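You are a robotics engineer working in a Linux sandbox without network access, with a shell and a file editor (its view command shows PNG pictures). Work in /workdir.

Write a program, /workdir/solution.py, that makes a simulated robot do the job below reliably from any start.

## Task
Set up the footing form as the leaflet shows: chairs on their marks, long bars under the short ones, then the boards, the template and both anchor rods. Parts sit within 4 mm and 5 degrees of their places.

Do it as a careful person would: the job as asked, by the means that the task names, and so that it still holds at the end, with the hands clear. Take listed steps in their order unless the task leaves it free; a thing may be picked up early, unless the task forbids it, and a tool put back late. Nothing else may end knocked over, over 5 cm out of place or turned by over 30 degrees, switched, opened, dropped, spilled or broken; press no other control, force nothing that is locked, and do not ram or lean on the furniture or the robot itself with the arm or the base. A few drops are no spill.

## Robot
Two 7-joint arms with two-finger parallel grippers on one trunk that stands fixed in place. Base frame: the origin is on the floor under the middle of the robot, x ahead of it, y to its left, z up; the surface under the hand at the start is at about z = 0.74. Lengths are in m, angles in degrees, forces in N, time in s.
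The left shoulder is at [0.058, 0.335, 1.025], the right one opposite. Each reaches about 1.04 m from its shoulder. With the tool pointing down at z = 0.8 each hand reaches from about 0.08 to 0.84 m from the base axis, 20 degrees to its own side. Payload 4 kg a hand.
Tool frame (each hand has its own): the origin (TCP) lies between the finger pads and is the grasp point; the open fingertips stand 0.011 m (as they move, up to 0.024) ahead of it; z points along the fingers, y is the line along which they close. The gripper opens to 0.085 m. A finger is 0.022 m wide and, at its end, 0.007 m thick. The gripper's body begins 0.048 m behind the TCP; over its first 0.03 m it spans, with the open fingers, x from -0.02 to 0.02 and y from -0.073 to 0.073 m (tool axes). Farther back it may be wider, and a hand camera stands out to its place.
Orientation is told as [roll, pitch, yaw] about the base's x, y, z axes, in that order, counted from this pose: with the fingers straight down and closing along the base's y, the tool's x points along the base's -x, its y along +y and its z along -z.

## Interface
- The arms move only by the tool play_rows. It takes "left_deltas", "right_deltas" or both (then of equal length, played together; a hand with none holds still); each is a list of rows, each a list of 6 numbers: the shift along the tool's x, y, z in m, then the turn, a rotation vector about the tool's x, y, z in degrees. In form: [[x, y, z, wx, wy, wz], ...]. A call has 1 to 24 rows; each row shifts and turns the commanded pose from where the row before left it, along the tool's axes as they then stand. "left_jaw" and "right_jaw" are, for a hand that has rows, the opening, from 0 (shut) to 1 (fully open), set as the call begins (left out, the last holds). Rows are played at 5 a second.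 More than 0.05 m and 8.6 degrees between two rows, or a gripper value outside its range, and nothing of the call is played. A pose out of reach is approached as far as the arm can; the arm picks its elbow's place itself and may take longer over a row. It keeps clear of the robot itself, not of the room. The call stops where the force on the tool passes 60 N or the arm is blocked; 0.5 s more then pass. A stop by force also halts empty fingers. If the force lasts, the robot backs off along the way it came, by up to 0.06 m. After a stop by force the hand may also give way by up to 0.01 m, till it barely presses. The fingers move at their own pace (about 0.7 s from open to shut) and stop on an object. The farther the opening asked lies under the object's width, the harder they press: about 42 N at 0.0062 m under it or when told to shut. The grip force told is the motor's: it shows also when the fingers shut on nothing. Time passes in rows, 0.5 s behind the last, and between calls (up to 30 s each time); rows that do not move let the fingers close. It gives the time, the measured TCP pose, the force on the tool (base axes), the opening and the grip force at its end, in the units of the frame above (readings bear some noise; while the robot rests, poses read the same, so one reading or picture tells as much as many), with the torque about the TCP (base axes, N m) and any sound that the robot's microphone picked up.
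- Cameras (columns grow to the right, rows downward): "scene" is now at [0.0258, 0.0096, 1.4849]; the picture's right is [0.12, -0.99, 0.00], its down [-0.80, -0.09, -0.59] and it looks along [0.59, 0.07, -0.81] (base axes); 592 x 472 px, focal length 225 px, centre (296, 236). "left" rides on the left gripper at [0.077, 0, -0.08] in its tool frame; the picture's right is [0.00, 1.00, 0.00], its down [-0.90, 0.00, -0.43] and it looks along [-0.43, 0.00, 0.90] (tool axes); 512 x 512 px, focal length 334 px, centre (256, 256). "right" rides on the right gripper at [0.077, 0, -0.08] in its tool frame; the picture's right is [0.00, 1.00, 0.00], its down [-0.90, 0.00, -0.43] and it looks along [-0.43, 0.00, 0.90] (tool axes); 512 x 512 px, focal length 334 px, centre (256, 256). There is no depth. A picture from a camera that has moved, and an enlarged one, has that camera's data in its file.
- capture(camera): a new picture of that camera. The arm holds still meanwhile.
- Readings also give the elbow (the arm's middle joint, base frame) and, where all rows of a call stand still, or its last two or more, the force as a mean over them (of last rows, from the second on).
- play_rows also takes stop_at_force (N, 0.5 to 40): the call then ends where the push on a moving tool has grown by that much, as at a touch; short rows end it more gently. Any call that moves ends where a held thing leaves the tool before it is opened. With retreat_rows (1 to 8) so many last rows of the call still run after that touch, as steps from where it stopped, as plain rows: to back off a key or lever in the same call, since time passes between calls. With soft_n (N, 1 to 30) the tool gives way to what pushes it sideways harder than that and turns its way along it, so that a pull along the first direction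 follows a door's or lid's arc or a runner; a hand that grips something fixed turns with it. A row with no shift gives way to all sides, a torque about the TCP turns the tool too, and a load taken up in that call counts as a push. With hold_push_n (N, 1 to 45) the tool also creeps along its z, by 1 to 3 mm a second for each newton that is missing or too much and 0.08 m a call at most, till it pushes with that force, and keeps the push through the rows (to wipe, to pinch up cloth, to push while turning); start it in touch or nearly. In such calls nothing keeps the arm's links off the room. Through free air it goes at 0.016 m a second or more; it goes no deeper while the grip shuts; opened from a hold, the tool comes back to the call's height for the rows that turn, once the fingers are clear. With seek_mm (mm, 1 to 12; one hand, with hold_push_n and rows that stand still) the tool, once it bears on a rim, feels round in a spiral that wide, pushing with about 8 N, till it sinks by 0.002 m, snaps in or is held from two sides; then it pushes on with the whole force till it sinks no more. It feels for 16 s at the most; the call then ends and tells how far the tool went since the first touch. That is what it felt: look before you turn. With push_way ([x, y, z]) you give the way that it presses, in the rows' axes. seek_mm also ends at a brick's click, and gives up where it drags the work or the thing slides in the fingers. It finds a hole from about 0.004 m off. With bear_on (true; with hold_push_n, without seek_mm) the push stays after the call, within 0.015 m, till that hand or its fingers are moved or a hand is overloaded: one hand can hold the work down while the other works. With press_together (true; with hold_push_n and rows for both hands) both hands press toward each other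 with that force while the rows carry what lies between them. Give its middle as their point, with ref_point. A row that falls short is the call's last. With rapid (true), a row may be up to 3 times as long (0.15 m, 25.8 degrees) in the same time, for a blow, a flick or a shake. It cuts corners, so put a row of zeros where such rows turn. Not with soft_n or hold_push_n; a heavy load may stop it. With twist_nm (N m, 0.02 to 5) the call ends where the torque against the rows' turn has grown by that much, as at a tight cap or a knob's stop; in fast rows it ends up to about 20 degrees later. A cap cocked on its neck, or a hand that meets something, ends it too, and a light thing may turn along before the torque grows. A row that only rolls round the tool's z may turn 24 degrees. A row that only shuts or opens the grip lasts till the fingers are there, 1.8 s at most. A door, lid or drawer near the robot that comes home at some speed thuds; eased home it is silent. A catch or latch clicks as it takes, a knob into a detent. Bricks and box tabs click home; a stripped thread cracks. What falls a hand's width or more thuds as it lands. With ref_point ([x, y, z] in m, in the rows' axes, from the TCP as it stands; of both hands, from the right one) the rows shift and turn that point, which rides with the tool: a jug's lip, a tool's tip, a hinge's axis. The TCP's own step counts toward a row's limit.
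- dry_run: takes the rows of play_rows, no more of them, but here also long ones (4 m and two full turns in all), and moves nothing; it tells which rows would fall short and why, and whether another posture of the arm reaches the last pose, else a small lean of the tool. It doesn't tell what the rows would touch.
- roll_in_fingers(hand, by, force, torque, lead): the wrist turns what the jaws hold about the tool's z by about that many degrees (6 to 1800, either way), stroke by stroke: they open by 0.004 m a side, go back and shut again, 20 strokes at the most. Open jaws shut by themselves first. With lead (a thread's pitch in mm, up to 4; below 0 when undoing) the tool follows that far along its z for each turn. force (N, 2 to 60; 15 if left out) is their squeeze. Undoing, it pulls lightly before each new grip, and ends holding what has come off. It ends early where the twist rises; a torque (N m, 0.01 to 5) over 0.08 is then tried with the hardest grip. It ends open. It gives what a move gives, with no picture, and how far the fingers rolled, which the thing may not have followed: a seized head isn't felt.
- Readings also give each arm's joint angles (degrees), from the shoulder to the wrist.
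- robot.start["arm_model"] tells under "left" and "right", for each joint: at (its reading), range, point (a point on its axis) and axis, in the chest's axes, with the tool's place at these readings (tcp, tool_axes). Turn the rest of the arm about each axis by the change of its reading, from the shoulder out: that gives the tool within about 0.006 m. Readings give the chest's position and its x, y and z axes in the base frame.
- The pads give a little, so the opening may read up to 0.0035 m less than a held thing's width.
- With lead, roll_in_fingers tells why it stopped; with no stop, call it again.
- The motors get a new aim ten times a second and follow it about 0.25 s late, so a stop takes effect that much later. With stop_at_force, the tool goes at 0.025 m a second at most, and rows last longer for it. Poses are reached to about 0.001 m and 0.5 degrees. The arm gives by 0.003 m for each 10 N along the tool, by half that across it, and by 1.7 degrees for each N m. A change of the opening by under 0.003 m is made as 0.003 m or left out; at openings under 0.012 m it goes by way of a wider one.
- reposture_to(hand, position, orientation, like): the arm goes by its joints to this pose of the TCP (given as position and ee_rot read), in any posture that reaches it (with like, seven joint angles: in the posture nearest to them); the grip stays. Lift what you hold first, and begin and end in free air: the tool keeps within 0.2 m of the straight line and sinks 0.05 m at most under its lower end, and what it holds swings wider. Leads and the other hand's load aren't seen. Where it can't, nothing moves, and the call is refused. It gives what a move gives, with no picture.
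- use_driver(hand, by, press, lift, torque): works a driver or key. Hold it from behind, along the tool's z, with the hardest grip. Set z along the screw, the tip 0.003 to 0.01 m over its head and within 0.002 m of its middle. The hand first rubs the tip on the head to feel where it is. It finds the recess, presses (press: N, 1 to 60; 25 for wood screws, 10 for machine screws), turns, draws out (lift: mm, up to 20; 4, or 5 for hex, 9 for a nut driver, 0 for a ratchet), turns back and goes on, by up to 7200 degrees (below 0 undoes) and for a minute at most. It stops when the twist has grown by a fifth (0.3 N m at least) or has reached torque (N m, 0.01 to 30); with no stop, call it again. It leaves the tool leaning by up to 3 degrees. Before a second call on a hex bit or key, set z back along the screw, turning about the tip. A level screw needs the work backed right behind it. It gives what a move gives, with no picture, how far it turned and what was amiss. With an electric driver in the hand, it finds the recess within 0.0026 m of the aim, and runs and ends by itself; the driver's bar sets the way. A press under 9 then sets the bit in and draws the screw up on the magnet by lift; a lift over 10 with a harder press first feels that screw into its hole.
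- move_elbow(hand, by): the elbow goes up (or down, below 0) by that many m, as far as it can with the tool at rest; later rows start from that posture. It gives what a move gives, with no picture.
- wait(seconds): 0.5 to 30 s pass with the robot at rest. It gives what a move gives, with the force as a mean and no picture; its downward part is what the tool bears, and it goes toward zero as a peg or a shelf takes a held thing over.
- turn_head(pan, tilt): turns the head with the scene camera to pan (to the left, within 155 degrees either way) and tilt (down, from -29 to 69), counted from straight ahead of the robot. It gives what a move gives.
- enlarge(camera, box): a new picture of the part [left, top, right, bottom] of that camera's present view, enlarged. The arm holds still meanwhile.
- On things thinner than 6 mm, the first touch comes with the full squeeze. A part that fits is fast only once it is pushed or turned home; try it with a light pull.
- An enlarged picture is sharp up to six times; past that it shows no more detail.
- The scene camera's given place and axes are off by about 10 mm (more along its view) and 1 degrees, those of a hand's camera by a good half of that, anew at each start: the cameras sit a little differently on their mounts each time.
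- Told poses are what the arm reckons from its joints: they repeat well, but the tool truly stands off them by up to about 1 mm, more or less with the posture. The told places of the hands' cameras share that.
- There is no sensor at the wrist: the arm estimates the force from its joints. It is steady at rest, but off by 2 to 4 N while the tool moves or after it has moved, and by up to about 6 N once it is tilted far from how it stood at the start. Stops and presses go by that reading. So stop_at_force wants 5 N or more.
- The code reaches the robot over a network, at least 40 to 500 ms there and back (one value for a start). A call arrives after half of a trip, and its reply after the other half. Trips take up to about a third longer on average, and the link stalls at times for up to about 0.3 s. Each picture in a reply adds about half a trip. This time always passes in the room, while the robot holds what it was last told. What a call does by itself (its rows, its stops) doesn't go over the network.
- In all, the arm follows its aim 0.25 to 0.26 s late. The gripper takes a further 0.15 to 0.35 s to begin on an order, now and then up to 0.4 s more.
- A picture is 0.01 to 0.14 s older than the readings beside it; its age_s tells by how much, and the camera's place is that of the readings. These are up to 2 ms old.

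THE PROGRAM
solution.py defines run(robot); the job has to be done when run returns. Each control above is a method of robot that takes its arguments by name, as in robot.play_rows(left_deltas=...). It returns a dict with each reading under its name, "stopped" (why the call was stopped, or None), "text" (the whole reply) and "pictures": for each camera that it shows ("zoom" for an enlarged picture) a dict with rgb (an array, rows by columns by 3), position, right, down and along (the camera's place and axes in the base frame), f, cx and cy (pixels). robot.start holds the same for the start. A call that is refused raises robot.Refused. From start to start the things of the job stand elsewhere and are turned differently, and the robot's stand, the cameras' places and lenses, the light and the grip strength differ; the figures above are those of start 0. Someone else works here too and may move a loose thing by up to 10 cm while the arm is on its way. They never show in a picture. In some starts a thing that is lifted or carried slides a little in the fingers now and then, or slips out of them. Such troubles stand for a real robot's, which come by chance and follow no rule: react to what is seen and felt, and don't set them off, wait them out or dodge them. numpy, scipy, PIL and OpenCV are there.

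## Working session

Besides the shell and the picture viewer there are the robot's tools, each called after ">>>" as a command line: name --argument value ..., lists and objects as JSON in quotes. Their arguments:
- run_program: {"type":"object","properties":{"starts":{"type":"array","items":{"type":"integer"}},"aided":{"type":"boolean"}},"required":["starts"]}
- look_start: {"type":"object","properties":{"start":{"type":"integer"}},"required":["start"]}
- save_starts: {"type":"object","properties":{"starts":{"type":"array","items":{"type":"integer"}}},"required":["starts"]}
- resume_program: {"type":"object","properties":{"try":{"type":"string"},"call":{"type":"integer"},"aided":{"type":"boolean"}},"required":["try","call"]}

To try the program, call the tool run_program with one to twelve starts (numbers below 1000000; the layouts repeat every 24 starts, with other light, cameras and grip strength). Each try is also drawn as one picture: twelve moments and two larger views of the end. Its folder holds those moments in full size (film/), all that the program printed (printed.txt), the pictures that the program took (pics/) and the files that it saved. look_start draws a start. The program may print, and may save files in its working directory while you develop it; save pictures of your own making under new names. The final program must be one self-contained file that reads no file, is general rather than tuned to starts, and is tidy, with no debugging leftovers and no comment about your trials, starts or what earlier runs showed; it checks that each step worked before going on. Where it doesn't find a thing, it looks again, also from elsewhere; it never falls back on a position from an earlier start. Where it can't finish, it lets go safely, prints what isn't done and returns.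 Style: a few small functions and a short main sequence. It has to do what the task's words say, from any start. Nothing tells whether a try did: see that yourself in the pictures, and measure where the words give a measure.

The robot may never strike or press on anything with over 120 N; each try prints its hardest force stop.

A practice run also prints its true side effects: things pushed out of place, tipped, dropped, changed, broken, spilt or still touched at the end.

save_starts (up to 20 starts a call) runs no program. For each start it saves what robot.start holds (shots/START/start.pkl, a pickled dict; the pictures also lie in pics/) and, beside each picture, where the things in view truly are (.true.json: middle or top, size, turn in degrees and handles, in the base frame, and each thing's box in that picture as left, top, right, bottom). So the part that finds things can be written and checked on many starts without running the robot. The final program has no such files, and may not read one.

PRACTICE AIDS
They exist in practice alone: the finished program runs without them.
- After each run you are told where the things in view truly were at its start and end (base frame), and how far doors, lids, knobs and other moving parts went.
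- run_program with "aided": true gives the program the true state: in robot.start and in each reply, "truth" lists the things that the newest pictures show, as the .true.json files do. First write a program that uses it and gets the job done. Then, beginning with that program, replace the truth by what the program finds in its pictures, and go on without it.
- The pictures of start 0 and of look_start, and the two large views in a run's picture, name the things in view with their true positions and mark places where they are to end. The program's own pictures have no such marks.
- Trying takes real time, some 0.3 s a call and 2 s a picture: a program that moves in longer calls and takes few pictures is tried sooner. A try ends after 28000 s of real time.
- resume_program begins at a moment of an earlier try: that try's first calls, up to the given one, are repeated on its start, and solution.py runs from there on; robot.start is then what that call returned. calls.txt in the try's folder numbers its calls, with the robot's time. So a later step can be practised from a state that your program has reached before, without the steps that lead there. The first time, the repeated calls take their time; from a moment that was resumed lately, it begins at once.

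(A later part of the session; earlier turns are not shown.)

```bash
cd /workdir; cat src/e_cell.py src/f_plan.py
```

```text
# ---------------------------------------------------------------- the cell

PARTS = {"long board": 2, "short board": 2, "template": 1, "chair": 4, "long bar": 2, "short bar": 2, "rod": 2}
HOLDERS = ("rod block", "bar rest")
SEARCH_ORDER = (["long board", "short board"], ["template"], ["chair"], ["long bar", "short bar"], ["rod"])
TILES = ((-0.76, -0.2), (-0.3, 0.3), (0.2, 0.84))
CALIBRATION_VIEWS = ((0.33, 0, 28, 0), (0.3, 95, 22, -10), (0.26, 40, 38, 25), (0.28, -45, 35, -25), (0.32, -100, 22, 10))
CLOSE_VIEWS = ((0, 10, 0), (70, 35, 70), (-70, 35, -70))
SKYLINE = TABLE + HIGH + PIN
SURVEY_SPOTS = ((0.55, 0.52), (0.8, 0.52), (0.82, 0.36), (0.85, 0.2), (0.58, 0.24))


class Cell:
    """The robot, its cameras, and what is known to stand on the bench."""

    def __init__(self, robot):
        self.robot, self.reply = robot, robot.start
        self.arms = [Arm(self, "right"), Arm(self, "left")]
        self.head, self.tint, self.wide = np.eye(4), 0.0, None
        self.base, self.fixtures, self.parts, self.slots, self.bench = None, [], [], [], WORKSPACE
        self.setbacks, self.failed = 0, Counter()

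    @property
    def variation(self):
        """An angle in degrees by which the views are turned, another after each setback."""
        return (0, 50, -50, 25, -25)[self.setbacks % 5]

    def things(self, but=None):
        return [thing for thing in [*self.fixtures, *self.parts] if thing is not but]

    def placed(self):
        return [slot.part for slot in self.slots if slot.part]

    def loose(self):
        return [part for part in self.parts if part not in self.placed()]

    def from_edge(self, points):
        """How far inside the bench's edges the points lie."""
        return np.minimum(points[..., :2] - self.bench[::2], self.bench[1::2] - points[..., :2]).min(-1)

    def blockers(self):
        return [solid for arm in self.arms for solid in arm.solids()]

    def hand_picture(self, arm):
        return self.robot.capture(camera=arm.name)["pictures"][arm.name]

    def hand_view(self, arm):
        return View(self.hand_picture(arm), arm.pose @ arm.camera, self.blockers(), arm.tint)

    def scene_view(self, points):
        """An enlarged picture that holds the points."""
        pixels, size = self.wide.project(points), np.array(self.wide.rgb.shape[1::-1])
        middle, half = (pixels.min(0) + pixels.max(0)) / 2, np.maximum(np.ptp(pixels, axis=0) / 2, size / 12)
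        box = np.clip([middle - half, middle + half], 0, size).ravel()
        picture = self.robot.enlarge(camera="scene", box=[int(side) for side in box])["pictures"]["zoom"]
        return View(picture, self.head @ told_pose(picture), self.blockers(), self.tint)

    def tiles(self):
        return [self.scene_view(list(product((0.4, 1.0), span, (TABLE, TABLE + 0.06)))) for span in TILES]

    def room(self, arm, tool, floor=TABLE):
        """How far the hand and its load would be from everything."""
        points, margins = hand_points(arm.opening)
        if arm.load:
            carried = apply(arm.load.pose, arm.load.shape.skin)
            points, margins = np.vstack([points, carried]), np.r_[margins, np.zeros(len(carried))]
        points = apply(tool, points)
        return min(clearance(points, margins, self.things(), 0.04), (points[:, 2] - margins).min() - floor)

    def travel(self, arm, goal):
        """Takes the hand up, over everything that could stand on the bench, and down to the goal."""
        if goal is not arm.home:
            self.make_way(arm)
        start = arm.pose
        floor = TABLE + HIGH if norm((start - goal)[:2, 3]) > 0.04 else TABLE
        for level in max(start[2, 3], goal[2, 3]) + np.arange(0, 0.3, 0.01):
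            ends = [raised(pose, level - pose[2, 3]) for pose in (start, goal)]
            way = [arm.drawn_in(pose) for pose in [ends[0], *arm.between(*ends)]]
            if all(self.room(arm, pose, floor) > 0.02 for pose in way):
                break
        else:
            raise Setback("there is no free way")
        for leg in (way[:1], way[1:], [goal]):
            distance, angle = gap(arm.pose, leg[-1])
            if (distance > 0.001 or angle > DEG / 2) and not arm.move(*leg):
                raise Setback(f"the {arm.name} arm did not get there")

    def make_way(self, arm):
        self.park(next(other for other in self.arms if other is not arm))

    def park(self, arm):
        try:
            if gap(arm.pose, arm.home)[0] > 0.02:
                self.travel(arm, arm.home)
        except Setback:
            arm.move(arm.drawn_in(raised(arm.pose, max(1.04 - arm.pose[2, 3], 0))))
        if arm.wound or gap(arm.pose, arm.home)[0] > 0.02:
            arm.reposture(arm.home)

    def go_look(self, arm, target, distance=0.32, twist=0, lean=25, aside=0):
        """Brings the camera over the target, leaning as suits the arm; tells whether it can."""
        views = [(arm.viewpoint(np.array(target), distance, twist * DEG, (lean + more) * DEG, aside * DEG), more)
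                 for more in range(-15, 40, 5)]
        for tool, _ in sorted(views, key=lambda view: arm.strain(view[0]) + abs(view[1]) / 12):
            if arm.strain(tool) < 4.5 and self.room(arm, tool, SKYLINE) > 0.02:
                self.travel(arm, tool)
                return True
        return False

    def calibrate_hand(self, arm, around):
        """Measures the camera's mount; gives the casting board's pose by that arm's readings."""
        shots = [(self.hand_picture(arm), arm.pose, self.blockers()) for distance, twist, *lean in CALIBRATION_VIEWS
                 if self.go_look(arm, around, distance, twist + self.variation / 3, *lean)]
        fingertips = sight_fingertips([shot[0] for shot in shots])
        views = [View(picture, tool @ fingertips[0].pose, blockers) for picture, tool, blockers in shots]
        arm.tint, sightings = bench_tint(views), []
        for view in views:
            view.tint = arm.tint
            sightings += [(view, board) for board in sight_casting_board(view, area_around(around, 0.24))]
        if len(sightings) < 2:
            raise Setback(f"the {arm.name} camera does not show the casting board")
        arm.camera, pose = solve_mount(sightings, fingertips)
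        return pose

    def calibrate(self):
        """Sets all three cameras right by the casting board."""
        self.reply = self.robot.turn_head(pan=0.3 * self.variation, tilt=50)
        for arm in self.arms:
            arm.reposture(arm.home)
        picture = self.robot.capture(camera="scene")["pictures"]["scene"]
        self.head, self.wide = np.eye(4), View(picture, told_pose(picture))
        tiles = self.tiles()
        self.tint = bench_tint(tiles)
        for view in tiles:
            view.tint = self.tint
        seen = [board for view in (tiles[1], tiles[0], tiles[2]) for board in sight_casting_board(view, WORKSPACE)]
        if not seen:
            raise Setback("the casting board is not in view")
        seen, self.fixtures = seen[0].pose, find_leaflet(tiles[1])
        poses = [self.calibrate_hand(arm, (*seen[:2, 3], TABLE + PLATE)) for arm in self.arms]
        pose = flat(*(poses[0] + poses[1])[:2, 3] / 2, TABLE + PLATE, yaw_of(poses[0]))
        if max(norm(pose[:3, 3] - own[:3, 3]) for own in poses) > 0.003 + 0.0005 * self.setbacks:
            raise Setback("the two hands' cameras disagree")
        for arm, own in zip(self.arms, poses):
            arm.offset = frame(pose[:3, 3] - own[:3, 3]) @ arm.offset
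            arm.shoulder += pose[:3, 3] - own[:3, 3]
        self.head = pose @ flat(0, 0, 0, np.pi * (pose[:3, 0] @ seen[:3, 0] < 0)) @ inv(seen)
        self.base = Thing("casting board", pose)

    def overview(self):
        """Pictures of the whole bench from the head and from both hands, from other sides each time."""
        views = []
        for arm in self.arms[::-1]:
            spots = [(x, arm.side * y) for x, y in SURVEY_SPOTS] + [self.base.at[:2] + (0.17, 0)] * (arm.side < 0)
            spots += [self.base.at[:2]] * bool(self.setbacks)
            views += [self.hand_view(arm) for spot in spots if self.go_look(arm, (*spot, TABLE), twist=self.variation)]
            self.park(arm)
        return self.tiles() + views

    def close_views(self, thing):
        """Pictures of it from three sides."""
        arm = min(self.arms, key=lambda arm: norm(arm.shoulder - thing.middle))
        distance = max(0.27, 1.1 * thing.shape.size[0])
        views = [self.hand_view(arm) for view in CLOSE_VIEWS if self.go_look(arm, thing.middle, distance, *view)]
        self.park(arm)
        return views

    def check_base(self, views):
        fit = settle(self.base, views, self.things(but=self.base))
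        if fit.count > 200 and (not fit.confirmed or gap(fit.pose, self.base.pose)[0] > 0.006):
            raise Setback("the casting board is not where it was")

    def keep_what_shows(self, views):
        """Forgets the things that do not plainly show where they were."""
        placed = self.placed()
        for thing in [thing for thing in self.things() if thing.kind in PATTERNS and thing is not self.base]:
            fit = settle(thing, views, self.things(but=thing), self.base if thing in placed else None)
            if fit.confirmed and (thing in placed or credible(fit, views, self.things(but=thing))):
                thing.adopt(fit)
            else:
                self.forget(thing)

    def odd_fits(self, kind, views):
        """Fits of the missing parts of a kind that sit in the form, and of those that may have tumbled."""
        if not self.missing(kind):
            return [], []
        poses = [slot.pose for slot in self.slots if slot.kind == kind]
        return ([fit for pose in poses if not clashes(Thing(kind, pose), self.parts, 0.4)
                 for fit in detect_in_form(kind, pose, views, self.things(), self.base)],
                tumbled(kind, self.missing(kind), views, self.things(), self.bench, self.base))

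    def search(self, kinds, views):
        """The missing parts of these kinds. After a setback, the likeliest are first looked at from close by."""
        wanted, fits = [kind for kind in kinds for _ in range(self.missing(kind))], []
        if self.setbacks:
            odd = {kind: self.odd_fits(kind, views) for kind in kinds}
            fits = detect(wanted, views, self.things(), self.bench, [fit for a, b in odd.values() for fit in a + b])
            for kind in kinds:
                fits += [fit for fit in odd[kind][1][:self.missing(kind)] if not clashes(fit, fits)]
            for fit in fits:
                views += self.close_views(fit)
            fits += [fit for kind in kinds for group in self.odd_fits(kind, views) for fit in group]
        return detect(wanted, views, self.things(), self.bench, fits)

    def take_on(self, found, seats, views):
        """Adds new finds, unless a part in one of the seats fits about as well; one that sat there may be hidden."""
        worths = {part: part.share for part in found}
        for slot, former in seats:
            part = former or Thing(slot.kind, slot.pose)
            others = self.things() + [new for new in found if not clashes(new, [part])]
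            fit = settle(part, views, others, self.base)
            if former and not fit.refuted:
                worths[former] = max(fit.share, 0.5) + 0.15
            elif credible(fit, views, others):
                worths[fit] = fit.share + 0.1
        for part in sorted(worths, key=worths.get, reverse=True):
            if self.missing(part.kind) and not clashes(part, self.parts):
                self.parts.append(part)

    def take_stock(self, views):
        """Brings what is known up to date with an overview."""
        self.bench, seats = find_bench(views[:3]), [(slot, slot.part) for slot in self.slots if self.setbacks]
        holders = [fixture for fixture in self.fixtures if fixture.kind in HOLDERS]
        self.fixtures = [self.base, *find_leaflet(views[1]), *holders]
        self.keep_what_shows(views)
        for kind in HOLDERS:
            if all(fixture.kind != kind for fixture in self.fixtures):
                self.fixtures += detect([kind], views, self.things(), self.bench)
        for kinds in SEARCH_ORDER:
            open_seats = [(slot, former) for slot, former in seats if slot.kind in kinds and not slot.part]
            self.take_on(self.search(kinds, views), open_seats, views)
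        for slot in self.slots:
            slot.part = next((part for part in self.parts if slot.holds(part)), None)

    def forget(self, thing):
        self.parts = [part for part in self.parts if part is not thing]
        self.fixtures = [fixture for fixture in self.fixtures if fixture is not thing]
        for slot in self.slots:
            slot.part = None if slot.part is thing else slot.part

    def missing(self, kind):
        return PARTS[kind] - sum(part.kind == kind for part in self.parts)


# ---------------------------------------------------------------- planning grips

Grip = namedtuple("Grip", "tool width cost run_in", defaults=[0])
Stance = namedtuple("Stance", "cost part tool opening")
Plan = namedtuple("Plan", "cost arm grip pick place")
RUN_IN = 0.04
PAD = np.array([(x, 0, z) for x in np.linspace(-0.011, 0.011, 12) for z in np.linspace(-0.037, 0, 20)])


def pad_at(pitch, heading, width):
    """A tool pose that leans toward its camera's side, and points all over its pad."""
    tool = tool_pose((0, 0, 0), heading, pitch * DEG * np.array([np.cos(heading), np.sin(heading)]))
    return tool, apply(tool, PAD + (0, 0, fingertip_reach(width)))


def pinch(x, top, depth, pitch, width, cost=0.0, heading=0.0):
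    """A grip across the part about x, with the pads that deep under the height top."""
    tool, pad = pad_at(pitch, heading, width)
    lowest = pad[:, 2].min()
    shift = (x - pad[pad[:, 2] <= lowest + depth, 0].mean(), 0, top - depth - lowest)
    return Grip(frame(shift) @ tool, width, cost + ((pitch - 15) / 35) ** 2)


def stub_grip(pitch):
    """A rod by the thread over its nut, with the fingers leaning toward the tip."""
    tool, pad = pad_at(pitch, np.pi, BAR)
    corner = pad[pad[:, 0].argmin()]
    shift = (NUT_TOP + 0.0025 - corner[0], 0, max(-corner[2], -0.0155 - pad[:, 2].min()))
    return Grip(frame(shift) @ tool, BAR, ((pitch - 50) / 12) ** 2)


def washer_grip(pitch, side):
    """A lying rod by the top of its washer, where there is no room or reach to close across it."""
    tool = tool_pose((0.0015, 0, 0.0118 + fingertip_reach(0.003)), side * np.pi / 2)
    return Grip(frame(turn=(side * pitch * DEG, 0, 0)) @ tool, 0.003, 8)


def side_grips(kind):
    """For a part that has fallen over. A flat board is too wide for the jaws, so one finger goes into a notch."""
    past_notch = (NOTCH + TAB) / 2
    xs, zs, top, width, depths = {
        "chair": ([0], (0.035, 0.043, 0.027), POSTS / 2, POSTS, (0.024, 0.018, 0.011)),
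        "short board": (both(WALL_Y + past_notch), [HIGH - NOTCH_DEPTH / 2], THICK / 2, TAB, (0.016, 0.012)),
        "long board": (both(WALL_X + past_notch), [NOTCH_DEPTH / 2], THICK / 2, TAB, (0.016, 0.012)),
    }[kind]
    ways = [pinch(z, top, depth, pitch, width, (depths[0] - depth + abs(z - zs[0]) / 2) / 0.002, heading)
            for z, depth, pitch, heading in product(zs, depths, (-60, -52, -45, -35, 0, 20, 35, 45, 52, 60), (0, np.pi))]
    onto_side = np.full(3, -120 * DEG / 3 ** 0.5)
    return [grip._replace(tool=frame((x, 0, 0), onto_side) @ grip.tool) for grip, x in product(ways, xs)]


@lru_cache(None)
def grips(kind, fallen):
    """The ways to hold a part, as tool poses in its frame. At a fallen board the fingers run in lengthwise."""
    pitches = (-15, 0, 15, 25, 35, 45, 55, 65)
    if kind == "chair":
        ways = [pinch(0, 0.05, 0.03, pitch, POSTS) for pitch in (-45, -30, *pitches)]
    elif kind == "rod":
        ways = [stub_grip(pitch) for pitch in (42, 48, 54, 60)]
        ways += [pinch(x, 0, depth, pitch, BAR, cost + abs(x) / 0.02, heading) for x, (depth, cost), pitch, heading
                 in product((-0.02, -0.032, -0.045), ((0.008, 1), (0.0046, 2)), pitches[:-2], (0, np.pi))]
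        ways += [washer_grip(pitch, side) for pitch, side in product((0, 20, 40), (-1, 1))]
    elif kind in ROUND:
        ways = [pinch(x, 0, depth, pitch, BAR, cost + (x / 0.02) ** 2) for x, (depth, cost), pitch
                in product((0, *both(0.015), *both(0.035), *both(0.055), *both(0.072)), ((0.009, 0), (0.0046, 1)), pitches)]
    elif kind == "template":
        ways = [pinch(x, THICK, 0.016, pitch, 0.038, (x / 0.03) ** 2)
                for x, pitch in product((0, -0.03, 0.03, -0.06, 0.06), pitches)]
    else:
        ways = [pinch(x, HIGH, depth, pitch, THICK, cost + (x / 0.03) ** 2) for x, (depth, cost), pitch
                in product((0, -0.025, 0.025, -0.05, 0.05), ((0.028, 0), (0.019, 1)), pitches)]
    if fallen and kind in FALLEN:
        ways = [grip._replace(run_in=0 if kind == "chair" else RUN_IN) for grip in ways + side_grips(kind)]
    part = Thing(kind, np.eye(4))
    return [grip for grip in ways
            if part.distance(apply(grip.tool, hand_points(round(grip.width + 0.004, 3))[0]), 0.01).min() > 0.0012]


def likenesses(kind, pose):
    """The poses in which the part looks the same."""
    turns = {"chair": 4, "rod": 1}.get(kind, 2)
    return [pose @ flat(0, 0, 0, 2 * np.pi * turn / turns) for turn in range(turns)]


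def ways_to_take(kind, pose):
    """Poses, each with a cost, in which the hand may take the part to be."""
    if kind not in ROUND:
        rolls = [(0, 0)]
    elif pose[2, 0] > 0.7:
        rolls = [(roll, 0) for roll in range(0, 360, 12)]
    else:
        rolls = [(roll, (roll / 12) ** 2) for roll in (0, -10, 10, -20, 20, -30, 30)]
    return [(same @ frame(turn=(roll * DEG, 0, 0)), cost) for same in likenesses(kind, pose) for roll, cost in rolls]


def ways_to_pick(part):
    """A slim part that lies may also be taken askew, so that the closing fingers swing it round."""
    ways, middle = ways_to_take(part.kind, part.pose), frame(part.middle)
    lying = part.pose[2, 0] < 0.7 if part.kind in ROUND else part.kind == "chair" and part.fallen
    skews = [sign * skew for skew in (7, 15, 22, 30, 37, 45, 60) for sign in (-1, 1) if lying]
    return ways + [(middle @ flat(0, 0, 0, skew * DEG) @ inv(middle) @ pose, cost + 6 + abs(skew) / 3)
                   for pose, cost in ways if cost < 1 for skew in skews]


def leanings(kind, pose):
    """The pose, then ever more leaning ones with their costs: a short board on its edge, a long one in the notches."""
    most, cost = {"short board": (10, 2), "long board": (4, 4)}.get(kind, (0, 0))
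    ways = [(pose, 0)]
    for tilt, sign in product(np.arange(0.5, most + 0.1, 0.5), (-1, 1)):
        pivot = frame((0, -sign * THICK / 2, 0) if kind == "short board" else (0, 0, NOTCH_DEPTH))
        ways.append((pose @ pivot @ frame(turn=(sign * tilt * DEG, 0, 0)) @ inv(pivot), 4 + cost * tilt))
    return ways


def ways_to_place(kind, pose):
    """A board at the end of the arm's reach may be set down leaning, from where it rocks upright."""
    return [(leaning, cost + more) for same, cost in ways_to_take(kind, pose) for leaning, more in leanings(kind, same)]


def backed_off(tool, grip):
    """From where the hand runs in to the grip; over that, it goes straight up and down."""
    return tool @ frame((0, 0, -grip.run_in))


def stance(grip, part, pose, others):
    """The cost of the tightness around the hand at a part, and the best opening for it."""
    tool, best = pose @ grip.tool, (np.inf, 0)
    axis = 0 if part.kind in ROUND else 2
    skewed = abs(pose[:3, axis] @ part.pose[:3, axis]) < 0.995
    if skewed and (grip.width < BAR or clearance(apply(pose, part.shape.skin), 0, others, 0.004) < 0.003):
        return best
    for margin in (0.012, 0.018, 0.026, 0.034) if skewed else (0.004, 0.006, 0.009):
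        opening = round(min(grip.width + 2 * margin, FULL_OPEN), 3)
        points, margins = hand_points(round(grip.width, 3), opening)
        if (points @ tool[2, :3] - margins).min() + tool[2, 3] < TABLE + 0.0012:
            break
        room = 0.007
        for passed in (tool, raised(backed_off(tool, grip), 0.012), raised(backed_off(tool, grip), 0.028)):
            room = clearance(apply(passed, points), margins, others, room) if room > 0.0012 else room
        if room < 0.0012:
            break
        points, margins = hand_points(opening)
        room = clearance(apply(tool, points), margins, [part], room)
        if room > 0.0012:
            best = min(best, (((0.007 - room) / 0.002) ** 2, opening))
    return best


def strains(arm, grip, ways):
    tools = np.array([pose for pose, _ in ways]) @ grip.tool
    return np.maximum(arm.strain(tools), arm.strain(raised(tools, 0.03))) + [cost for _, cost in ways]


def best_stance(grip, ways, costs, others, part_at):
    best = Stance(np.inf, None, None, 0)
    for i in np.argsort(costs)[:24]:
        if costs[i] < best.cost:
            pose = ways[i][0]
            tightness, opening = stance(grip, part_at(pose), pose, others)
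            if costs[i] + tightness < best.cost:
                best = Stance(costs[i] + tightness, pose, pose @ grip.tool, opening)
    return best


def plans(cell, arms, part, goals, others, wanted):
    """The best few ways to move the part to a goal among the other things; grips that have failed cost more."""
    picks, options, found = ways_to_pick(part), [], []
    for arm, grip in product(arms, grips(part.kind, part.fallen)):
        own = grip.cost + 3 * cell.failed[arm, id(grip)]
        costs = strains(arm, grip, picks), strains(arm, grip, goals)
        options.append((own + costs[0].min() + costs[1].min(), own, arm, grip, costs))
    for least, own, arm, grip, costs in sorted(options, key=lambda option: option[0]):
        if least > 60 or len(found) >= wanted and least > found[wanted - 1].cost:
            break
        pick = best_stance(grip, picks, costs[0], others, lambda pose: part)
        place = best_stance(grip, goals, costs[1], others, part.moved) if pick.cost < np.inf else pick
        if place.cost < np.inf:
            found.append(Plan(own + pick.cost + place.cost, arm, grip, pick, place))
            found.sort(key=lambda plan: plan.cost)
    return found[:wanted]


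def cost_of(cell, part, goals, others):
    return min((plan.cost for plan in plans(cell, cell.arms, part, goals, others, 1)), default=np.inf)


def onward_holds(cell, part, rest, goals, others):
    """The best ways to hold the part at rest that suit the goals: cost, arm, grip and the part's likeness."""
    holds = []
    for arm, grip in product(cell.arms, grips(part.kind, part.moved(rest).fallen)):
        likes = [same for same in likenesses(part.kind, rest) if (same @ grip.tool)[2, 2] < -0.5
                 and stance(grip, part.moved(raised(same, TABLE)), raised(same, TABLE), [])[0] < np.inf]
        if likes:
            cost = grip.cost + best_stance(grip, goals, strains(arm, grip, goals), others, part.moved).cost
            holds += [(cost, arm, grip, same) for same in likes if cost < np.inf]
    return sorted(holds, key=lambda hold: hold[0])[:32]


def roominess(cell, part, poses, others, shunned):
    """For each pose, the cost of how close the part comes to other things and to the bench's edges."""
    points = np.array([apply(pose, part.shape.core) for pose in poses])
    rooms = [thing.distance(points.reshape(-1, 3), 0.06 + more).reshape(len(poses), -1).min(1) - more
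             for thing in others for more in [0.1 * (thing in shunned)]]
    room = np.min([*rooms, 0.01 + cell.from_edge(points).min(1) / 3], 0)
    return np.where(room > 0.02, (0.06 - room) / 0.006, np.inf)


def spare_places(cell, part, rest, goals, others, shunned=()):
    """Poses of the part at rest on free bench near either arm, each with the cost of going on to the goals."""
    holds, places = onward_holds(cell, part, rest, goals, [other for other in others if other not in cell.loose()]), []
    spots = np.array(list(product(np.arange(0.46, 0.82, 0.04), np.arange(-0.62, 0.7, 0.04), [TABLE])))
    detours = [norm(spots - part.at, axis=1) / 0.3 + np.maximum(norm(spots - arm.shoulder, axis=1) - 0.7, 0) / 0.02
               for arm in cell.arms]
    circle = 360 // len(likenesses(part.kind, rest)) if rest[2, 2] > 0.7 else 360
    for yaw in np.arange(0, circle * bool(holds), 22.5) * DEG:
        level = np.array([flat(*spot, yaw) for spot in spots])
        costs = np.array([cost + arm.strain(level @ same @ grip.tool) for cost, arm, grip, same in holds])
        costs += roominess(cell, part, level @ rest, others, shunned)
        for detour in detours:
            for i in np.argsort(costs.min(0) + detour)[:6]:
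                _, _, grip, same = holds[costs[:, i].argmin()]
                cost = costs[:, i].min() + stance(grip, part.moved(level[i] @ same), level[i] @ same, others)[0]
                if cost < np.inf:
                    places += [(pose, cost + more) for pose, more in ways_to_take(part.kind, level[i] @ rest)]
                    break
    return places
```

```bash
cd /workdir; cat src/a_geo.py src/b_view.py
```

```text
"""Sets up the footing form: chairs, long bars, short bars, boards, template, anchor rods.

Parts are found by colour and shape, then measured by fitting their edge models to the
pictures. All poses are 4x4 matrices in the base frame; lengths in m, angles in radians.
"""
from collections import Counter, namedtuple
from contextlib import contextmanager, suppress
from functools import cached_property, lru_cache
from itertools import product

import cv2
import numpy as np
from numpy.linalg import inv, norm
from scipy.linalg import block_diag
from scipy.ndimage import gaussian_filter1d
from scipy.optimize import least_squares
from scipy.spatial.transform import Rotation

DEG = np.pi / 180
TABLE = 0.74


# ---------------------------------------------------------------- geometry

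def frame(shift=(0, 0, 0), turn=(0, 0, 0)):
    pose = np.eye(4)
    pose[:3, :3] = cv2.Rodrigues(np.array(turn, float))[0]
    pose[:3, 3] = shift
    return pose


def flat(x, y, z, yaw=0.0):
    return frame((x, y, z), (0, 0, yaw))


def nudge(six):
    return frame(six[:3], six[3:6])


def raised(pose, height):
    return frame((0, 0, height)) @ pose


def apply(pose, points):
    return np.asarray(points) @ pose[:3, :3].T + pose[:3, 3]


def turn_of(pose):
    return Rotation.from_matrix(pose[:3, :3]).as_rotvec()


def yaw_of(pose):
    return np.arctan2(pose[1, 0] - pose[0, 1], pose[0, 0] + pose[1, 1])


def wrap(angle):
    return (angle + np.pi) % (2 * np.pi) - np.pi


def unit(vectors):
    return vectors / np.maximum(norm(vectors, axis=-1, keepdims=True), 1e-12)


def ramp(values, low, high):
    return np.clip((values - low) / (high - low), 0, 1)


def gap(a, b):
    """Distance and angle between two poses."""
    return norm(a[:3, 3] - b[:3, 3]), norm(turn_of(inv(a) @ b))


def part_way(a, b, share):
    step = inv(a) @ b
    return a @ frame(share * step[:3, 3], share * turn_of(step))


def tool_pose(point, heading, lean=(0, 0)):
    """Fingers down, camera toward the heading, then the fingers swung toward the lean."""
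    return frame(point, (lean[1], -lean[0], 0)) @ flat(0, 0, 0, heading) @ np.diag([1., -1, -1, 1])


def heading_and_lean(tools):
    x, z = tools[..., :3, 0], tools[..., :3, 2]
    ahead = x[..., :2] + z[..., :2] * x[..., 2:] / (1.000001 - z[..., 2:])
    return np.arctan2(ahead[..., 1], ahead[..., 0]), unit(z[..., :2]) * np.arccos(np.clip(-z[..., 2:], -1, 1))


# ---------------------------------------------------------------- shapes

class Shape:
    """Boxes and cylinders (along x) that hide and obstruct, and edges to match in pictures.

    An edge sample is a row: point, tangent, and the side that is brighter (zero if unknown).
    """

    def __init__(self, spacing=0.004, vagueness=0.0004):
        self.spacing, self.vagueness, self.boxes, self.cylinders = spacing, vagueness, [], []
        self.edges = np.zeros((0, 9))

    def box(self, x, y, z):
        self.boxes.append(np.sort([x, y, z]).T)

    def cylinder(self, start, end, radius):
        self.cylinders.append((start, end, radius))
        self.box((start, end), (-radius, radius), (-radius, radius))

    def line(self, a, b, bright=(0, 0, 0)):
        a, b = np.array(a, float), np.array(b, float)
        count = max(1, round(norm(b - a) / self.spacing))
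        rows = [np.r_[a + (b - a) * (i + 0.5) / count, unit(b - a), bright] for i in range(count)]
        self.edges = np.vstack([self.edges, rows])

    def outline(self, x, y, z, inside=0, corner=0.0):
        """A level rectangle; inside is 1 where it is brighter than its surroundings, -1 where darker."""
        (x0, x1), (y0, y1) = sorted(x), sorted(y)
        for side, sign in ((y0, inside), (y1, -inside)):
            self.line((x0 + corner, side, z), (x1 - corner, side, z), (0, sign, 0))
        for side, sign in ((x0, inside), (x1, -inside)):
            self.line((side, y0 + corner, z), (side, y1 - corner, z), (sign, 0, 0))

    def uprights(self, xs, ys, z):
        for x, y in product(xs, ys):
            self.line((x, y, z[0]), (x, y, z[1]))

    def hole(self, x, z, radius):
        for angle in np.arange(12) * np.pi / 6:
            out = np.array([np.cos(angle), np.sin(angle), 0])
            self.edges = np.vstack([self.edges, np.r_[(x, 0, z) + radius * out, -out[1], out[0], 0, out]])

    def samples(self, eye):
        """The edges, with the outlines that the cylinders show to an eye in the shape's frame."""
        rows = [self.edges]
        toward = np.r_[0, unit(eye[1:])]
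        across = np.cross((1, 0, 0), toward)
        for start, end, radius in self.cylinders:
            count = max(1, round((end - start) / self.spacing))
            along = np.outer(start + (end - start) * (np.arange(count) + 0.5) / count, (1, 0, 0))
            cosine = min(radius / max(norm(eye[1:]), 1e-6), 1)
            for sign in (-1, 1):
                out = cosine * toward + sign * np.sqrt(1 - cosine ** 2) * across
                rows.append(np.c_[along + radius * out, np.tile(np.r_[1, 0, 0, out], (count, 1))])
            for x, sign in ((start, -1), (end, 1)):
                facing = np.sign(eye[0] - x) == sign
                angles = np.linspace(-1.1, 1.1, int(radius / 0.0009)) + np.pi * facing
                out = np.outer(np.cos(angles), toward) + np.outer(np.sin(angles), across)
                rows.append(np.c_[(x, 0, 0) + radius * out, np.cross((1, 0, 0), out),
                                  np.tile((sign, 0, 0), (len(out), 1))])
        return np.vstack(rows)

    @cached_property
    def corners(self):
        return np.array([corner for low, high in self.boxes for corner in product(*zip(low, high))])

    @cached_property
    def bounds(self):
        return np.array([self.corners.min(0), self.corners.max(0)])

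    @cached_property
    def middle(self):
        return self.bounds.mean(0)

    @cached_property
    def size(self):
        return self.bounds[1] - self.bounds[0]

    @cached_property
    def core(self):
        """Points spread through the inside of the boxes."""
        points = []
        for low, high in self.boxes:
            counts = np.ceil((high - low) / max(2.5 * self.spacing, 0.0075)).astype(int)
            axes = [a + (b - a) * (np.arange(n) + 0.5) / n for a, b, n in zip(low, high, counts)]
            points.append(np.stack(np.meshgrid(*axes), -1).reshape(-1, 3))
        return np.vstack(points)

    @cached_property
    def skin(self):
        """Points on the surface, closer on the thin pieces."""
        points = []
        for low, high in self.boxes:
            spacing = np.clip((high - low).min() / 3, 0.003, 0.012)
            axes = [np.linspace(a, b, int(np.ceil((b - a) / spacing)) + 1) for a, b in zip(low, high)]
            grid = np.stack(np.meshgrid(*axes), -1).reshape(-1, 3)
            points.append(grid[((grid == low) | (grid == high)).any(1)])
            if self.cylinders:
                points[-1][:, 1:] *= high[1] / np.maximum(norm(points[-1][:, 1:], axis=1, keepdims=True), high[1])
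        return np.vstack(points)


def both(half):
    return -half, half


THICK, HIGH, NOTCH, NOTCH_DEPTH, TAB = 0.019, 0.0889, 0.0206, 0.045, 0.0196
MARK_X, MARK_Y = 0.075, 0.05
WALL_X, WALL_Y = 0.1365, 0.1111
PLATE, SEAT, CHAIR_HIGH, POSTS, PIN = 0.012, 0.0297, 0.06, 0.027, 0.016
BAR, GROOVE = 0.0127, 0.0127
ROD_HOLE, ROD_BELOW, NUT_TOP, ROD_TOP, WASHER = 0.035, 0.08, 0.014, 0.035, 0.016


def casting_shape():
    shape = Shape(0.007, 0.00015)
    shape.box(both(0.1845), both(0.157), (-PLATE, 0))
    shape.outline(both(0.1843), both(0.157), -0.0005)
    for x, y in product(both(MARK_X), both(MARK_Y)):
        for half, inside in ((0.0245, 1), (0.0215, -1)):
            shape.outline((x - half, x + half), (y - half, y + half), 0, inside, 0.003)
    for sign in (-1, 1):
        for x, y in (((sign * 0.147, sign * 0.166), both(0.07)), (both(0.08), (sign * 0.1215, sign * 0.1405))):
            shape.box(x, y, (0, 0.0117))
            shape.outline(x, y, 0.0117, 1)
    return shape


def chair_shape():
    shape = Shape(0.002)
    shape.box(both(0.02), both(0.02), (0, 0.0035))
    shape.outline(both(0.02), both(0.02), 0.0035, corner=0.005)
    shape.outline(both(0.02), both(0.02), 0, corner=0.005)
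    shape.box(both(0.0115), both(0.0115), (SEAT - 0.004, SEAT))
    shape.outline(both(0.0115), both(0.0115), SEAT, corner=0.005)
    for sx, sy in product((-1, 1), repeat=2):
        x, y = (sx * 0.007, sx * 0.0135), (sy * 0.007, sy * 0.0135)
        tip_x, tip_y = (sx * 0.0105, sx * 0.0135), (sy * 0.0105, sy * 0.0135)
        shape.box(x, y, (0.0035, 0.05))
        shape.box(tip_x, tip_y, (0.05, CHAIR_HIGH))
        shape.uprights(x, y, (0.005, 0.049))
        shape.uprights(x[1:], y[1:], (0.049, CHAIR_HIGH))
        shape.outline(tip_x, tip_y, CHAIR_HIGH)
    return shape


def bar_shape(length):
    shape = Shape()
    shape.cylinder(-length / 2, length / 2, BAR / 2 - 0.0004)
    return shape


def board_shape(notch_at, open_above):
    """A board on its edge, with a notch near each end; those with notches above carry a pin."""
    shape, y, top = Shape(), both(THICK / 2), HIGH - 0.0007
    inner, outer, end = notch_at - NOTCH / 2, notch_at + NOTCH / 2, notch_at + NOTCH / 2 + TAB
    floor = HIGH - NOTCH_DEPTH if open_above else NOTCH_DEPTH
    body, toothed = ((0, floor), (floor, top)) if open_above else ((floor, top), (0, floor))
    teeth = [(-end, -outer), both(inner), (outer, end)]
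    shape.box(both(end), y, body)
    for x in teeth:
        shape.box(x, y, toothed)
    for x in teeth if open_above else [both(end)]:
        shape.outline(x, y, top, 1)
    for x in [both(end)] if open_above else teeth:
        shape.outline(x, y, 0.0003)
    for x in ((-outer, -inner), (inner, outer)):
        shape.outline(x, y, floor)
        shape.uprights(x, y, toothed)
    shape.uprights(both(end), y, (0, top))
    if open_above:
        shape.box(both(0.003), both(0.003), (top, HIGH + PIN))
    return shape


def template_shape():
    shape = Shape()
    shape.box(both(0.158), both(0.019), (0, THICK - 0.0007))
    for z in (0.0007, THICK - 0.0007):
        shape.outline(both(0.158), both(0.019), z)
    for sign, (x, radius) in product((-1, 1), ((ROD_HOLE, 0.0069), (WALL_X, 0.00365))):
        shape.hole(sign * x, THICK - 0.0009, radius)
    return shape


def rod_shape():
    """Along x from the tip to the top, with the origin under the washer."""
    shape = Shape(0.003)
    for start, end, radius in ((-ROD_BELOW, 0, 0.006), (0, 0.003, WASHER), (0.003, NUT_TOP, 0.0103),
                               (NUT_TOP, ROD_TOP, 0.006)):
        shape.cylinder(start, end, radius)
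    return shape


def block_shape():
    shape = Shape()
    shape.box(both(0.065), both(0.03), (0, 0.0395))
    shape.outline(both(0.065), both(0.03), 0.0395, 1)
    for x in both(0.03):
        shape.hole(x, 0.04, 0.0072)
    return shape


def rest_shape():
    shape = Shape()
    for sign in (-1, 1):
        beam, rail = (sign * 0.048, sign * 0.067), (sign * 0.069, sign * 0.083)
        shape.box(both(0.085), beam, (0, GROOVE))
        shape.box(rail, both(0.048), (0, 0.01))
        shape.outline(rail, both(0.048), 0.01, 1)
        for x in ((-0.085, -0.074), (-0.052, -0.032), (-0.01, 0.01), (0.032, 0.052), (0.074, 0.085)):
            shape.box(x, beam, (GROOVE, 0.022))
            shape.outline(x, beam, 0.022, 1)
    return shape


def leaflet_shape():
    """Behind its lower edge, which runs along y."""
    shape = Shape()
    for step in range(6):
        shape.box((0.028 * step if step else -0.012, 0.2), both(0.212), (0, 0.045 * (step + 1)))
    return shape


def fingertip_reach(opening):
    return np.sqrt(0.0572 ** 2 - (opening / 2 - 0.0055) ** 2) - 0.0329


@lru_cache(None)
def gripper_shape(opening):
    shape, half, tip = Shape(), opening / 2, fingertip_reach(opening)
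    for sign in (-1, 1):
        for x, inner, outer, near, far in ((0.011, 0, 0.007, 0.012, 0), (0.011, 0, 0.010, 0.024, 0.012),
                                           (0.011, 0, 0.014, 0.038, 0.024), (0.0195, 0.002, 0.032, 0.072, 0.038)):
            shape.box(both(x), (sign * (half + inner), sign * (half + outer)), (tip - near, tip - far))
    shape.box(both(0.02), both(0.073), (-0.1, -0.048))
    shape.box(both(0.04), both(0.045), (-0.15, -0.075))
    shape.box(both(0.047), both(0.047), (-0.36, -0.15))
    shape.box((0.047, 0.08), both(0.047), (-0.2, -0.14))
    shape.box((0.058, 0.106), both(0.02), (-0.12, -0.074))
    return shape


def fingertips_shape():
    """The outline that the open pads show to the hand's camera."""
    shape, tip = Shape(0.0015, 0), fingertip_reach(0.085)
    shape.box(both(0.001), both(0.001), (0, 0.001))
    for sign in (-1, 1):
        inner = sign * 0.0425
        shape.line((0.009, inner, tip), (-0.009, inner, tip), (0, -sign, 0))
        shape.line((-0.011, inner, tip - 0.003), (-0.011, inner, tip - 0.034), (0, -sign, 0))
        shape.line((0.011, inner, tip), (0.011, inner + sign * 0.006, tip))
    return shape


ROUND = ("long bar", "short bar", "rod")
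SHAPES = {
    "casting board": casting_shape(), "chair": chair_shape(),
    "long bar": bar_shape(0.21), "short bar": bar_shape(0.16),
    "short board": board_shape(WALL_Y, True), "long board": board_shape(WALL_X, False),
    "template": template_shape(), "rod": rod_shape(),
    "rod block": block_shape(), "bar rest": rest_shape(), "leaflet": leaflet_shape(),
    "fingertips": fingertips_shape(),
}


def crossing(boxes, eye, rays):
    """How far along each ray it enters and leaves each box."""
    a, b = (boxes[:, 0] - eye) / rays, (boxes[:, 1] - eye) / rays
    return np.minimum(a, b).max(2), np.maximum(a, b).min(2)


class Thing:
    """A shape at a pose. A fitted thing also tells what share of how many edge samples were met."""

    def __init__(self, kind, pose, shape=None):
        self.kind, self.pose, self.shape = kind, pose, shape or SHAPES[kind]
        self.share, self.count, self.doubts = 0.0, 0, 0

    @property
    def at(self):
        return self.pose[:3, 3]

    @property
    def corners(self):
        return apply(self.pose, self.shape.corners)

    @property
    def extent(self):
        """The lowest and highest corner of a box around it, in the base's axes."""
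        return self.middle + np.outer((-0.5, 0.5), abs(self.pose[:3, :3]) @ self.shape.size)

    @property
    def middle(self):
        return apply(self.pose, self.shape.middle)

    @property
    def fallen(self):
        return self.kind not in ROUND and self.pose[2, 2] < 0.95

    @property
    def confirmed(self):
        return self.share > 0.55 and self.count > 40

    @property
    def refuted(self):
        return self.share < 0.38 and self.count > 70

    def moved(self, pose):
        return Thing(self.kind, pose, self.shape)

    def stray(self, other):
        """How far the corners of the same thing in another pose are from these, at most."""
        return norm(other.corners - self.corners, axis=1).max()

    def adopt(self, fit):
        """Takes on a new measurement; one that differs by no more than its noise counts half."""
        noise = 0.002 if fit.share > 0.7 else 0.004
        self.pose = part_way(self.pose, fit.pose, 0.5) if self.stray(fit) < noise else fit.pose

    def distance(self, points, limit=np.inf):
        """Of each point from the thing, up to the limit; below zero inside."""
        (low, high), boxes = self.shape.bounds, np.array(self.shape.boxes)
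        local, distances = apply(inv(self.pose), points), np.full(len(points), limit)
        if self.shape.cylinders:
            local[:, 1], local[:, 2] = norm(local[:, 1:], axis=1), 0
        near = ((local > low - limit) & (local < high + limit)).all(1)
        out = np.maximum(boxes[:, 0] - local[near, None], local[near, None] - boxes[:, 1])
        distances[near] = (norm(np.maximum(out, 0), axis=2) + np.minimum(out.max(2), 0)).min(1)
        return np.minimum(distances, limit)

    def spans(self, points):
        """Which points lie over or under a level thing."""
        return (abs(apply(inv(self.pose), points)[..., :2]) < self.shape.bounds[1, :2] - 0.003).all(-1)

    def hides(self, points, eye):
        """Which points lie behind the thing, seen from the eye."""
        back = inv(self.pose)
        eye = apply(back, eye)
        rays = (apply(back, points) - eye)[:, None] + 1e-9
        enter, leave = crossing(self.shape.bounds[None], eye, rays)
        hidden = ((enter < leave) & (enter < 1) & (leave > 0))[:, 0]
        if not hidden.any():
            return hidden
        rays = rays[hidden]
        enter, leave = crossing(np.array(self.shape.boxes) + [[0.0004], [-0.0004]], eye, rays)
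        if self.shape.cylinders:
            radii = np.array([cylinder[2] for cylinder in self.shape.cylinders]) - 0.0004
            square = (rays[..., 1:] ** 2).sum(2)
            middle = -(rays[..., 1:] @ eye[1:]) / square
            spread = middle ** 2 - (eye[1:] @ eye[1:] - radii ** 2) / square
            half = np.where(spread > 0, np.sqrt(abs(spread)), -1)
            enter, leave = np.maximum(enter, middle - half), np.minimum(leave, middle + half)
        hidden[hidden] = ((enter < leave) & (enter < 1) & (enter > 0)).any(1)
        return hidden


# ---------------------------------------------------------------- pictures and edge fitting

class View:
    """A picture, the pose of its camera, and the parts of the robot that may be in the way."""

    def __init__(self, picture, pose, blockers=(), tint=0.0):
        self.rgb, self.tint, self.cues = np.uint8(picture["rgb"]), tint, {}
        self.focal, self.centre = picture["f"], np.array([picture["cx"], picture["cy"]]) - 0.5
        self.pose, self.blockers = pose, blockers

    @property
    def eye(self):
        return self.pose[:3, 3]

    @property
    def glare(self):
        """Where orange is so brightly lit that it has lost most of its red."""
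        red, green, blue = np.moveaxis(np.log(self.rgb + 4.0) - self.tint, 2, 0)
        return ramp(self.rgb[..., 0] / 255, 0.725, 0.805) * ramp(red - green, 0.12, 0.18) * ramp(green - blue, 0.22, 0.3)

    @cached_property
    def redness(self):
        """A picture in which only the chairs stand out, whatever light falls on them."""
        rgb = self.rgb / np.exp(self.tint)
        return np.float32(np.maximum(300 * (rgb[..., 0] - rgb[..., 1]) / (rgb.sum(2) + 25), 25 + 45 * self.glare))

    def pixels(self, seen):
        """Of points in the camera's frame."""
        return seen[..., :2] / np.maximum(seen[..., 2:], 1e-3) * self.focal + self.centre

    def project(self, points):
        return self.pixels(apply(inv(self.pose), points))

    def shows(self, pixels, margin=3):
        return ((pixels > margin) & (pixels < np.array(self.rgb.shape[1::-1]) - 1 - margin)).all(-1)

    def sees(self, points, things=()):
        clear = self.shows(self.project(points))
        for thing in [*self.blockers, *things]:
            clear[clear] = ~thing.hides(points[clear], self.eye)
        return clear

    def free(self, things, level):
        """A mask of the pixels in which nothing known stands over that level."""
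        mask = np.zeros(self.rgb.shape[:2], np.float32)
        mask[2:-2, 2:-2] = 1
        for thing in [*self.blockers, *things]:
            for corners in thing.corners.reshape(-1, 8, 3):
                seen = apply(inv(self.pose), np.maximum(corners, (-np.inf, -np.inf, level)))
                if corners[:, 2].max() > level and seen[:, 2].min() > 0.01:
                    cv2.fillConvexPoly(mask, cv2.convexHull(np.int32(self.pixels(seen).round())), 0)
        return mask


def told_pose(picture):
    axes = Rotation.from_matrix(np.c_[picture["right"], picture["down"], picture["along"]])
    return frame(picture["position"], axes.as_rotvec())


def lookup(image, pixels):
    columns, rows = np.float32(pixels[..., 0]), np.float32(pixels[..., 1])
    return np.float32(cv2.remap(image, columns, rows, cv2.INTER_LINEAR, borderMode=cv2.BORDER_REPLICATE))


class Trace:
    """The edge samples of a thing that a view shows, and the picture's edges next to them."""

    def __init__(self, view, thing, others):
        eye = apply(inv(thing.pose), view.eye)
        samples = thing.shape.samples(eye)
        rays = samples[:, :3] - eye
        across = np.cross(unit(rays), samples[:, 3:6])
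        apart = norm(across, axis=1) * thing.shape.spacing * view.focal / norm(rays, axis=1)
        keep = np.diff(np.cumsum(np.minimum(apart / 2, 1)) // 1, prepend=0) > 0
        self.view, self.image, self.vagueness = view, view.rgb, thing.shape.vagueness
        self.sided = thing.kind == "chair" or not (thing.kind == "rod" or thing.fallen)
        if thing.kind == "chair":
            beyond = [apply(thing.pose, eye + 2 * (rays + side * unit(across))) for side in both(0.001)]
            left, right = (thing.hides(points, view.eye) for points in beyond)
            samples[:, 6:], keep, self.image = unit(across) * (right - 0.5)[:, None], keep & (left != right), view.redness
        self.samples = samples[keep][view.sees(apply(thing.pose, samples[keep, :3]), [thing, *others])]
        self.points, self.met = self.samples[:, :3], np.zeros(len(self.samples), bool)

    def search(self, seen_pose, width):
        """Looks across each sample for the strongest few edges within about that distance."""
        def pixels(offsets):
            return self.view.pixels(apply(seen_pose, self.points + 1e-4 * offsets))
        scale = self.view.focal / apply(seen_pose, self.points)[:, 2]
        self.width, self.slack = np.clip(round(width * np.median(scale)), 3, 45), np.maximum(0.00035 * scale, 0.7)
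        self.origin = pixels(0)
        tangent = unit(pixels(self.samples[:, 3:6]) - self.origin)
        self.normal = tangent[:, ::-1] * (1, -1)
        side = np.sign(((pixels(self.samples[:, 6:]) - self.origin) * self.normal).sum(1))
        self.swell, polarity = side * np.hypot(0.4, self.vagueness * scale), (side * self.sided)[:, None]
        steps = np.arange(-self.width - 3, self.width + 3.1, 0.5)
        across = self.origin[:, None] + steps[:, None] * self.normal[:, None]
        colours = sum(lookup(self.image, across + k * tangent[:, None]) for k in (-2, -1, 0, 1, 2)) / 5
        slope = 2 * gaussian_filter1d(np.atleast_3d(colours), 1.5, axis=1, order=1)
        strength = np.where(polarity, polarity * slope.mean(2), norm(slope, axis=2) / 1.73)
        left, middle, right = strength[:, 4:-6], strength[:, 5:-5], strength[:, 6:-4]
        peaks = np.where((middle > left) & (middle >= right), middle, 0)
        fine = steps[5:-5] + 0.25 * (left - right) / np.minimum(left - 2 * middle + right, -1e-6)
        best = np.argsort(-peaks, axis=1)[:, :4]
        peaks = np.take_along_axis(peaks, best, 1)
        self.found = np.take_along_axis(fine, best, 1)
        self.weight = np.clip((peaks - 1.5) / 5, 0, 1) * np.clip(peaks / (0.5 * peaks[:, :1] + 1e-6), 0, 1)

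    def offsets(self, seen_pose):
        return ((self.view.pixels(apply(seen_pose, self.points)) - self.origin) * self.normal).sum(1)

    def pull(self, offsets, narrowing):
        """How far each sample lies from its likely edge, and the weight of that."""
        spread = np.maximum(self.width / narrowing, self.slack)
        misses = self.found - offsets[:, None]
        likely = self.weight * np.exp(-0.5 * (misses / spread[:, None]) ** 2)
        total = likely.sum(1)
        miss, sure = (likely * misses).sum(1) / (total + 1e-9), total / (total + 0.2)
        self.met = (sure > 0.4) & (abs(miss) < 1.7 * self.slack)
        return miss, sure / np.maximum(spread, 1) ** 2


def align(pairs, arrange, sigma, widths):
    """Finds the parameters, each with its prior spread, that lay the models on the pictures' edges.

    pairs holds (view, thing, other things); arrange gives, for each pair, the thing's pose in the
    camera's frame. The bright parts of each pair may also look a little swollen or shrunk.
    Returns the parameters and the last trace of each pair.
    """
    sigma = np.array(sigma, float)
    values = np.zeros(len(sigma))
    for width in widths:
        poses = arrange(values)
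        traces = [Trace(view, thing.moved(view.pose @ pose), others) for (view, thing, others), pose in zip(pairs, poses)]
        live = [(i, trace) for i, trace in enumerate(traces) if len(trace.points)]
        if not live:
            break
        for i, trace in live:
            trace.search(poses[i], width)

        def offsets(parameters):
            moved = arrange(parameters)
            return np.concatenate([trace.offsets(moved[i]) for i, trace in live])

        slopes = np.stack([offsets(values + step) / 1e-5 for step in 1e-5 * np.eye(len(sigma))], 1)
        slopes = np.hstack([slopes, block_diag(*[trace.swell[:, None] for _, trace in live])])
        begun, firmness = np.r_[values, np.zeros(len(live))], np.r_[sigma ** -2, np.ones(len(live))]
        cuts, change = np.cumsum([len(trace.points) for _, trace in live])[:-1], np.zeros(len(begun))
        for narrowing in np.geomspace(2, 6, 8):
            now = np.split(slopes @ change, cuts)
            misses, weights = np.hstack([trace.pull(part, narrowing) for (_, trace), part in zip(live, now)])
            normal = slopes.T @ (weights[:, None] * slopes) + np.diag(firmness)
            change += np.linalg.solve(normal, slopes.T @ (weights * misses) - firmness * (begun + change))
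        values = values + change[:len(sigma)]
    return values, traces


def refine(thing, views, others, sigma, anchors=(), pivot=None, widths=(0.008, 0.003)):
    """The thing fitted to the views. It may move as sigma says, in the pivot's axes or its own.

    Each view may be a little off; the anchors, things whose poses are known, set it right.
    """
    pivot, centre = thing.pose if pivot is None else pivot, frame(thing.middle)
    held, backs = inv(pivot) @ thing.pose, [inv(view.pose) @ centre for view in views]
    pairs = [(view, thing, others) for view in views]
    pairs += [(view, anchor, [thing, *others]) for anchor in anchors for view in views]

    def arrange(values):
        cameras = [back @ nudge(six) @ frame(-thing.middle) for back, six in zip(backs, values[6:].reshape(-1, 6))]
        poses = [pivot @ nudge(values) @ held] + [anchor.pose for anchor in anchors]
        return [camera @ pose for pose in poses for camera in cameras]

    jitter = [0.001] * 3 + [0.002] * 3 if anchors else [0.0005, 0.0005, 0.001] + [0.0005] * 3
    values, traces = align(pairs, arrange, [*sigma, *jitter * len(views)], widths)
    fitted = thing.moved(pivot @ nudge(values) @ held)
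    met = np.concatenate([trace.met for trace in traces[:len(views)]])
    lengthwise = np.concatenate([abs(trace.samples[:, 3]) > 0.7 for trace in traces[:len(views)]])
    shares = [met[group].mean() for group in (lengthwise, ~lengthwise) if group.sum() >= 5]
    fitted.share, fitted.count = np.mean(shares or 0), len(met)
    return fitted
```

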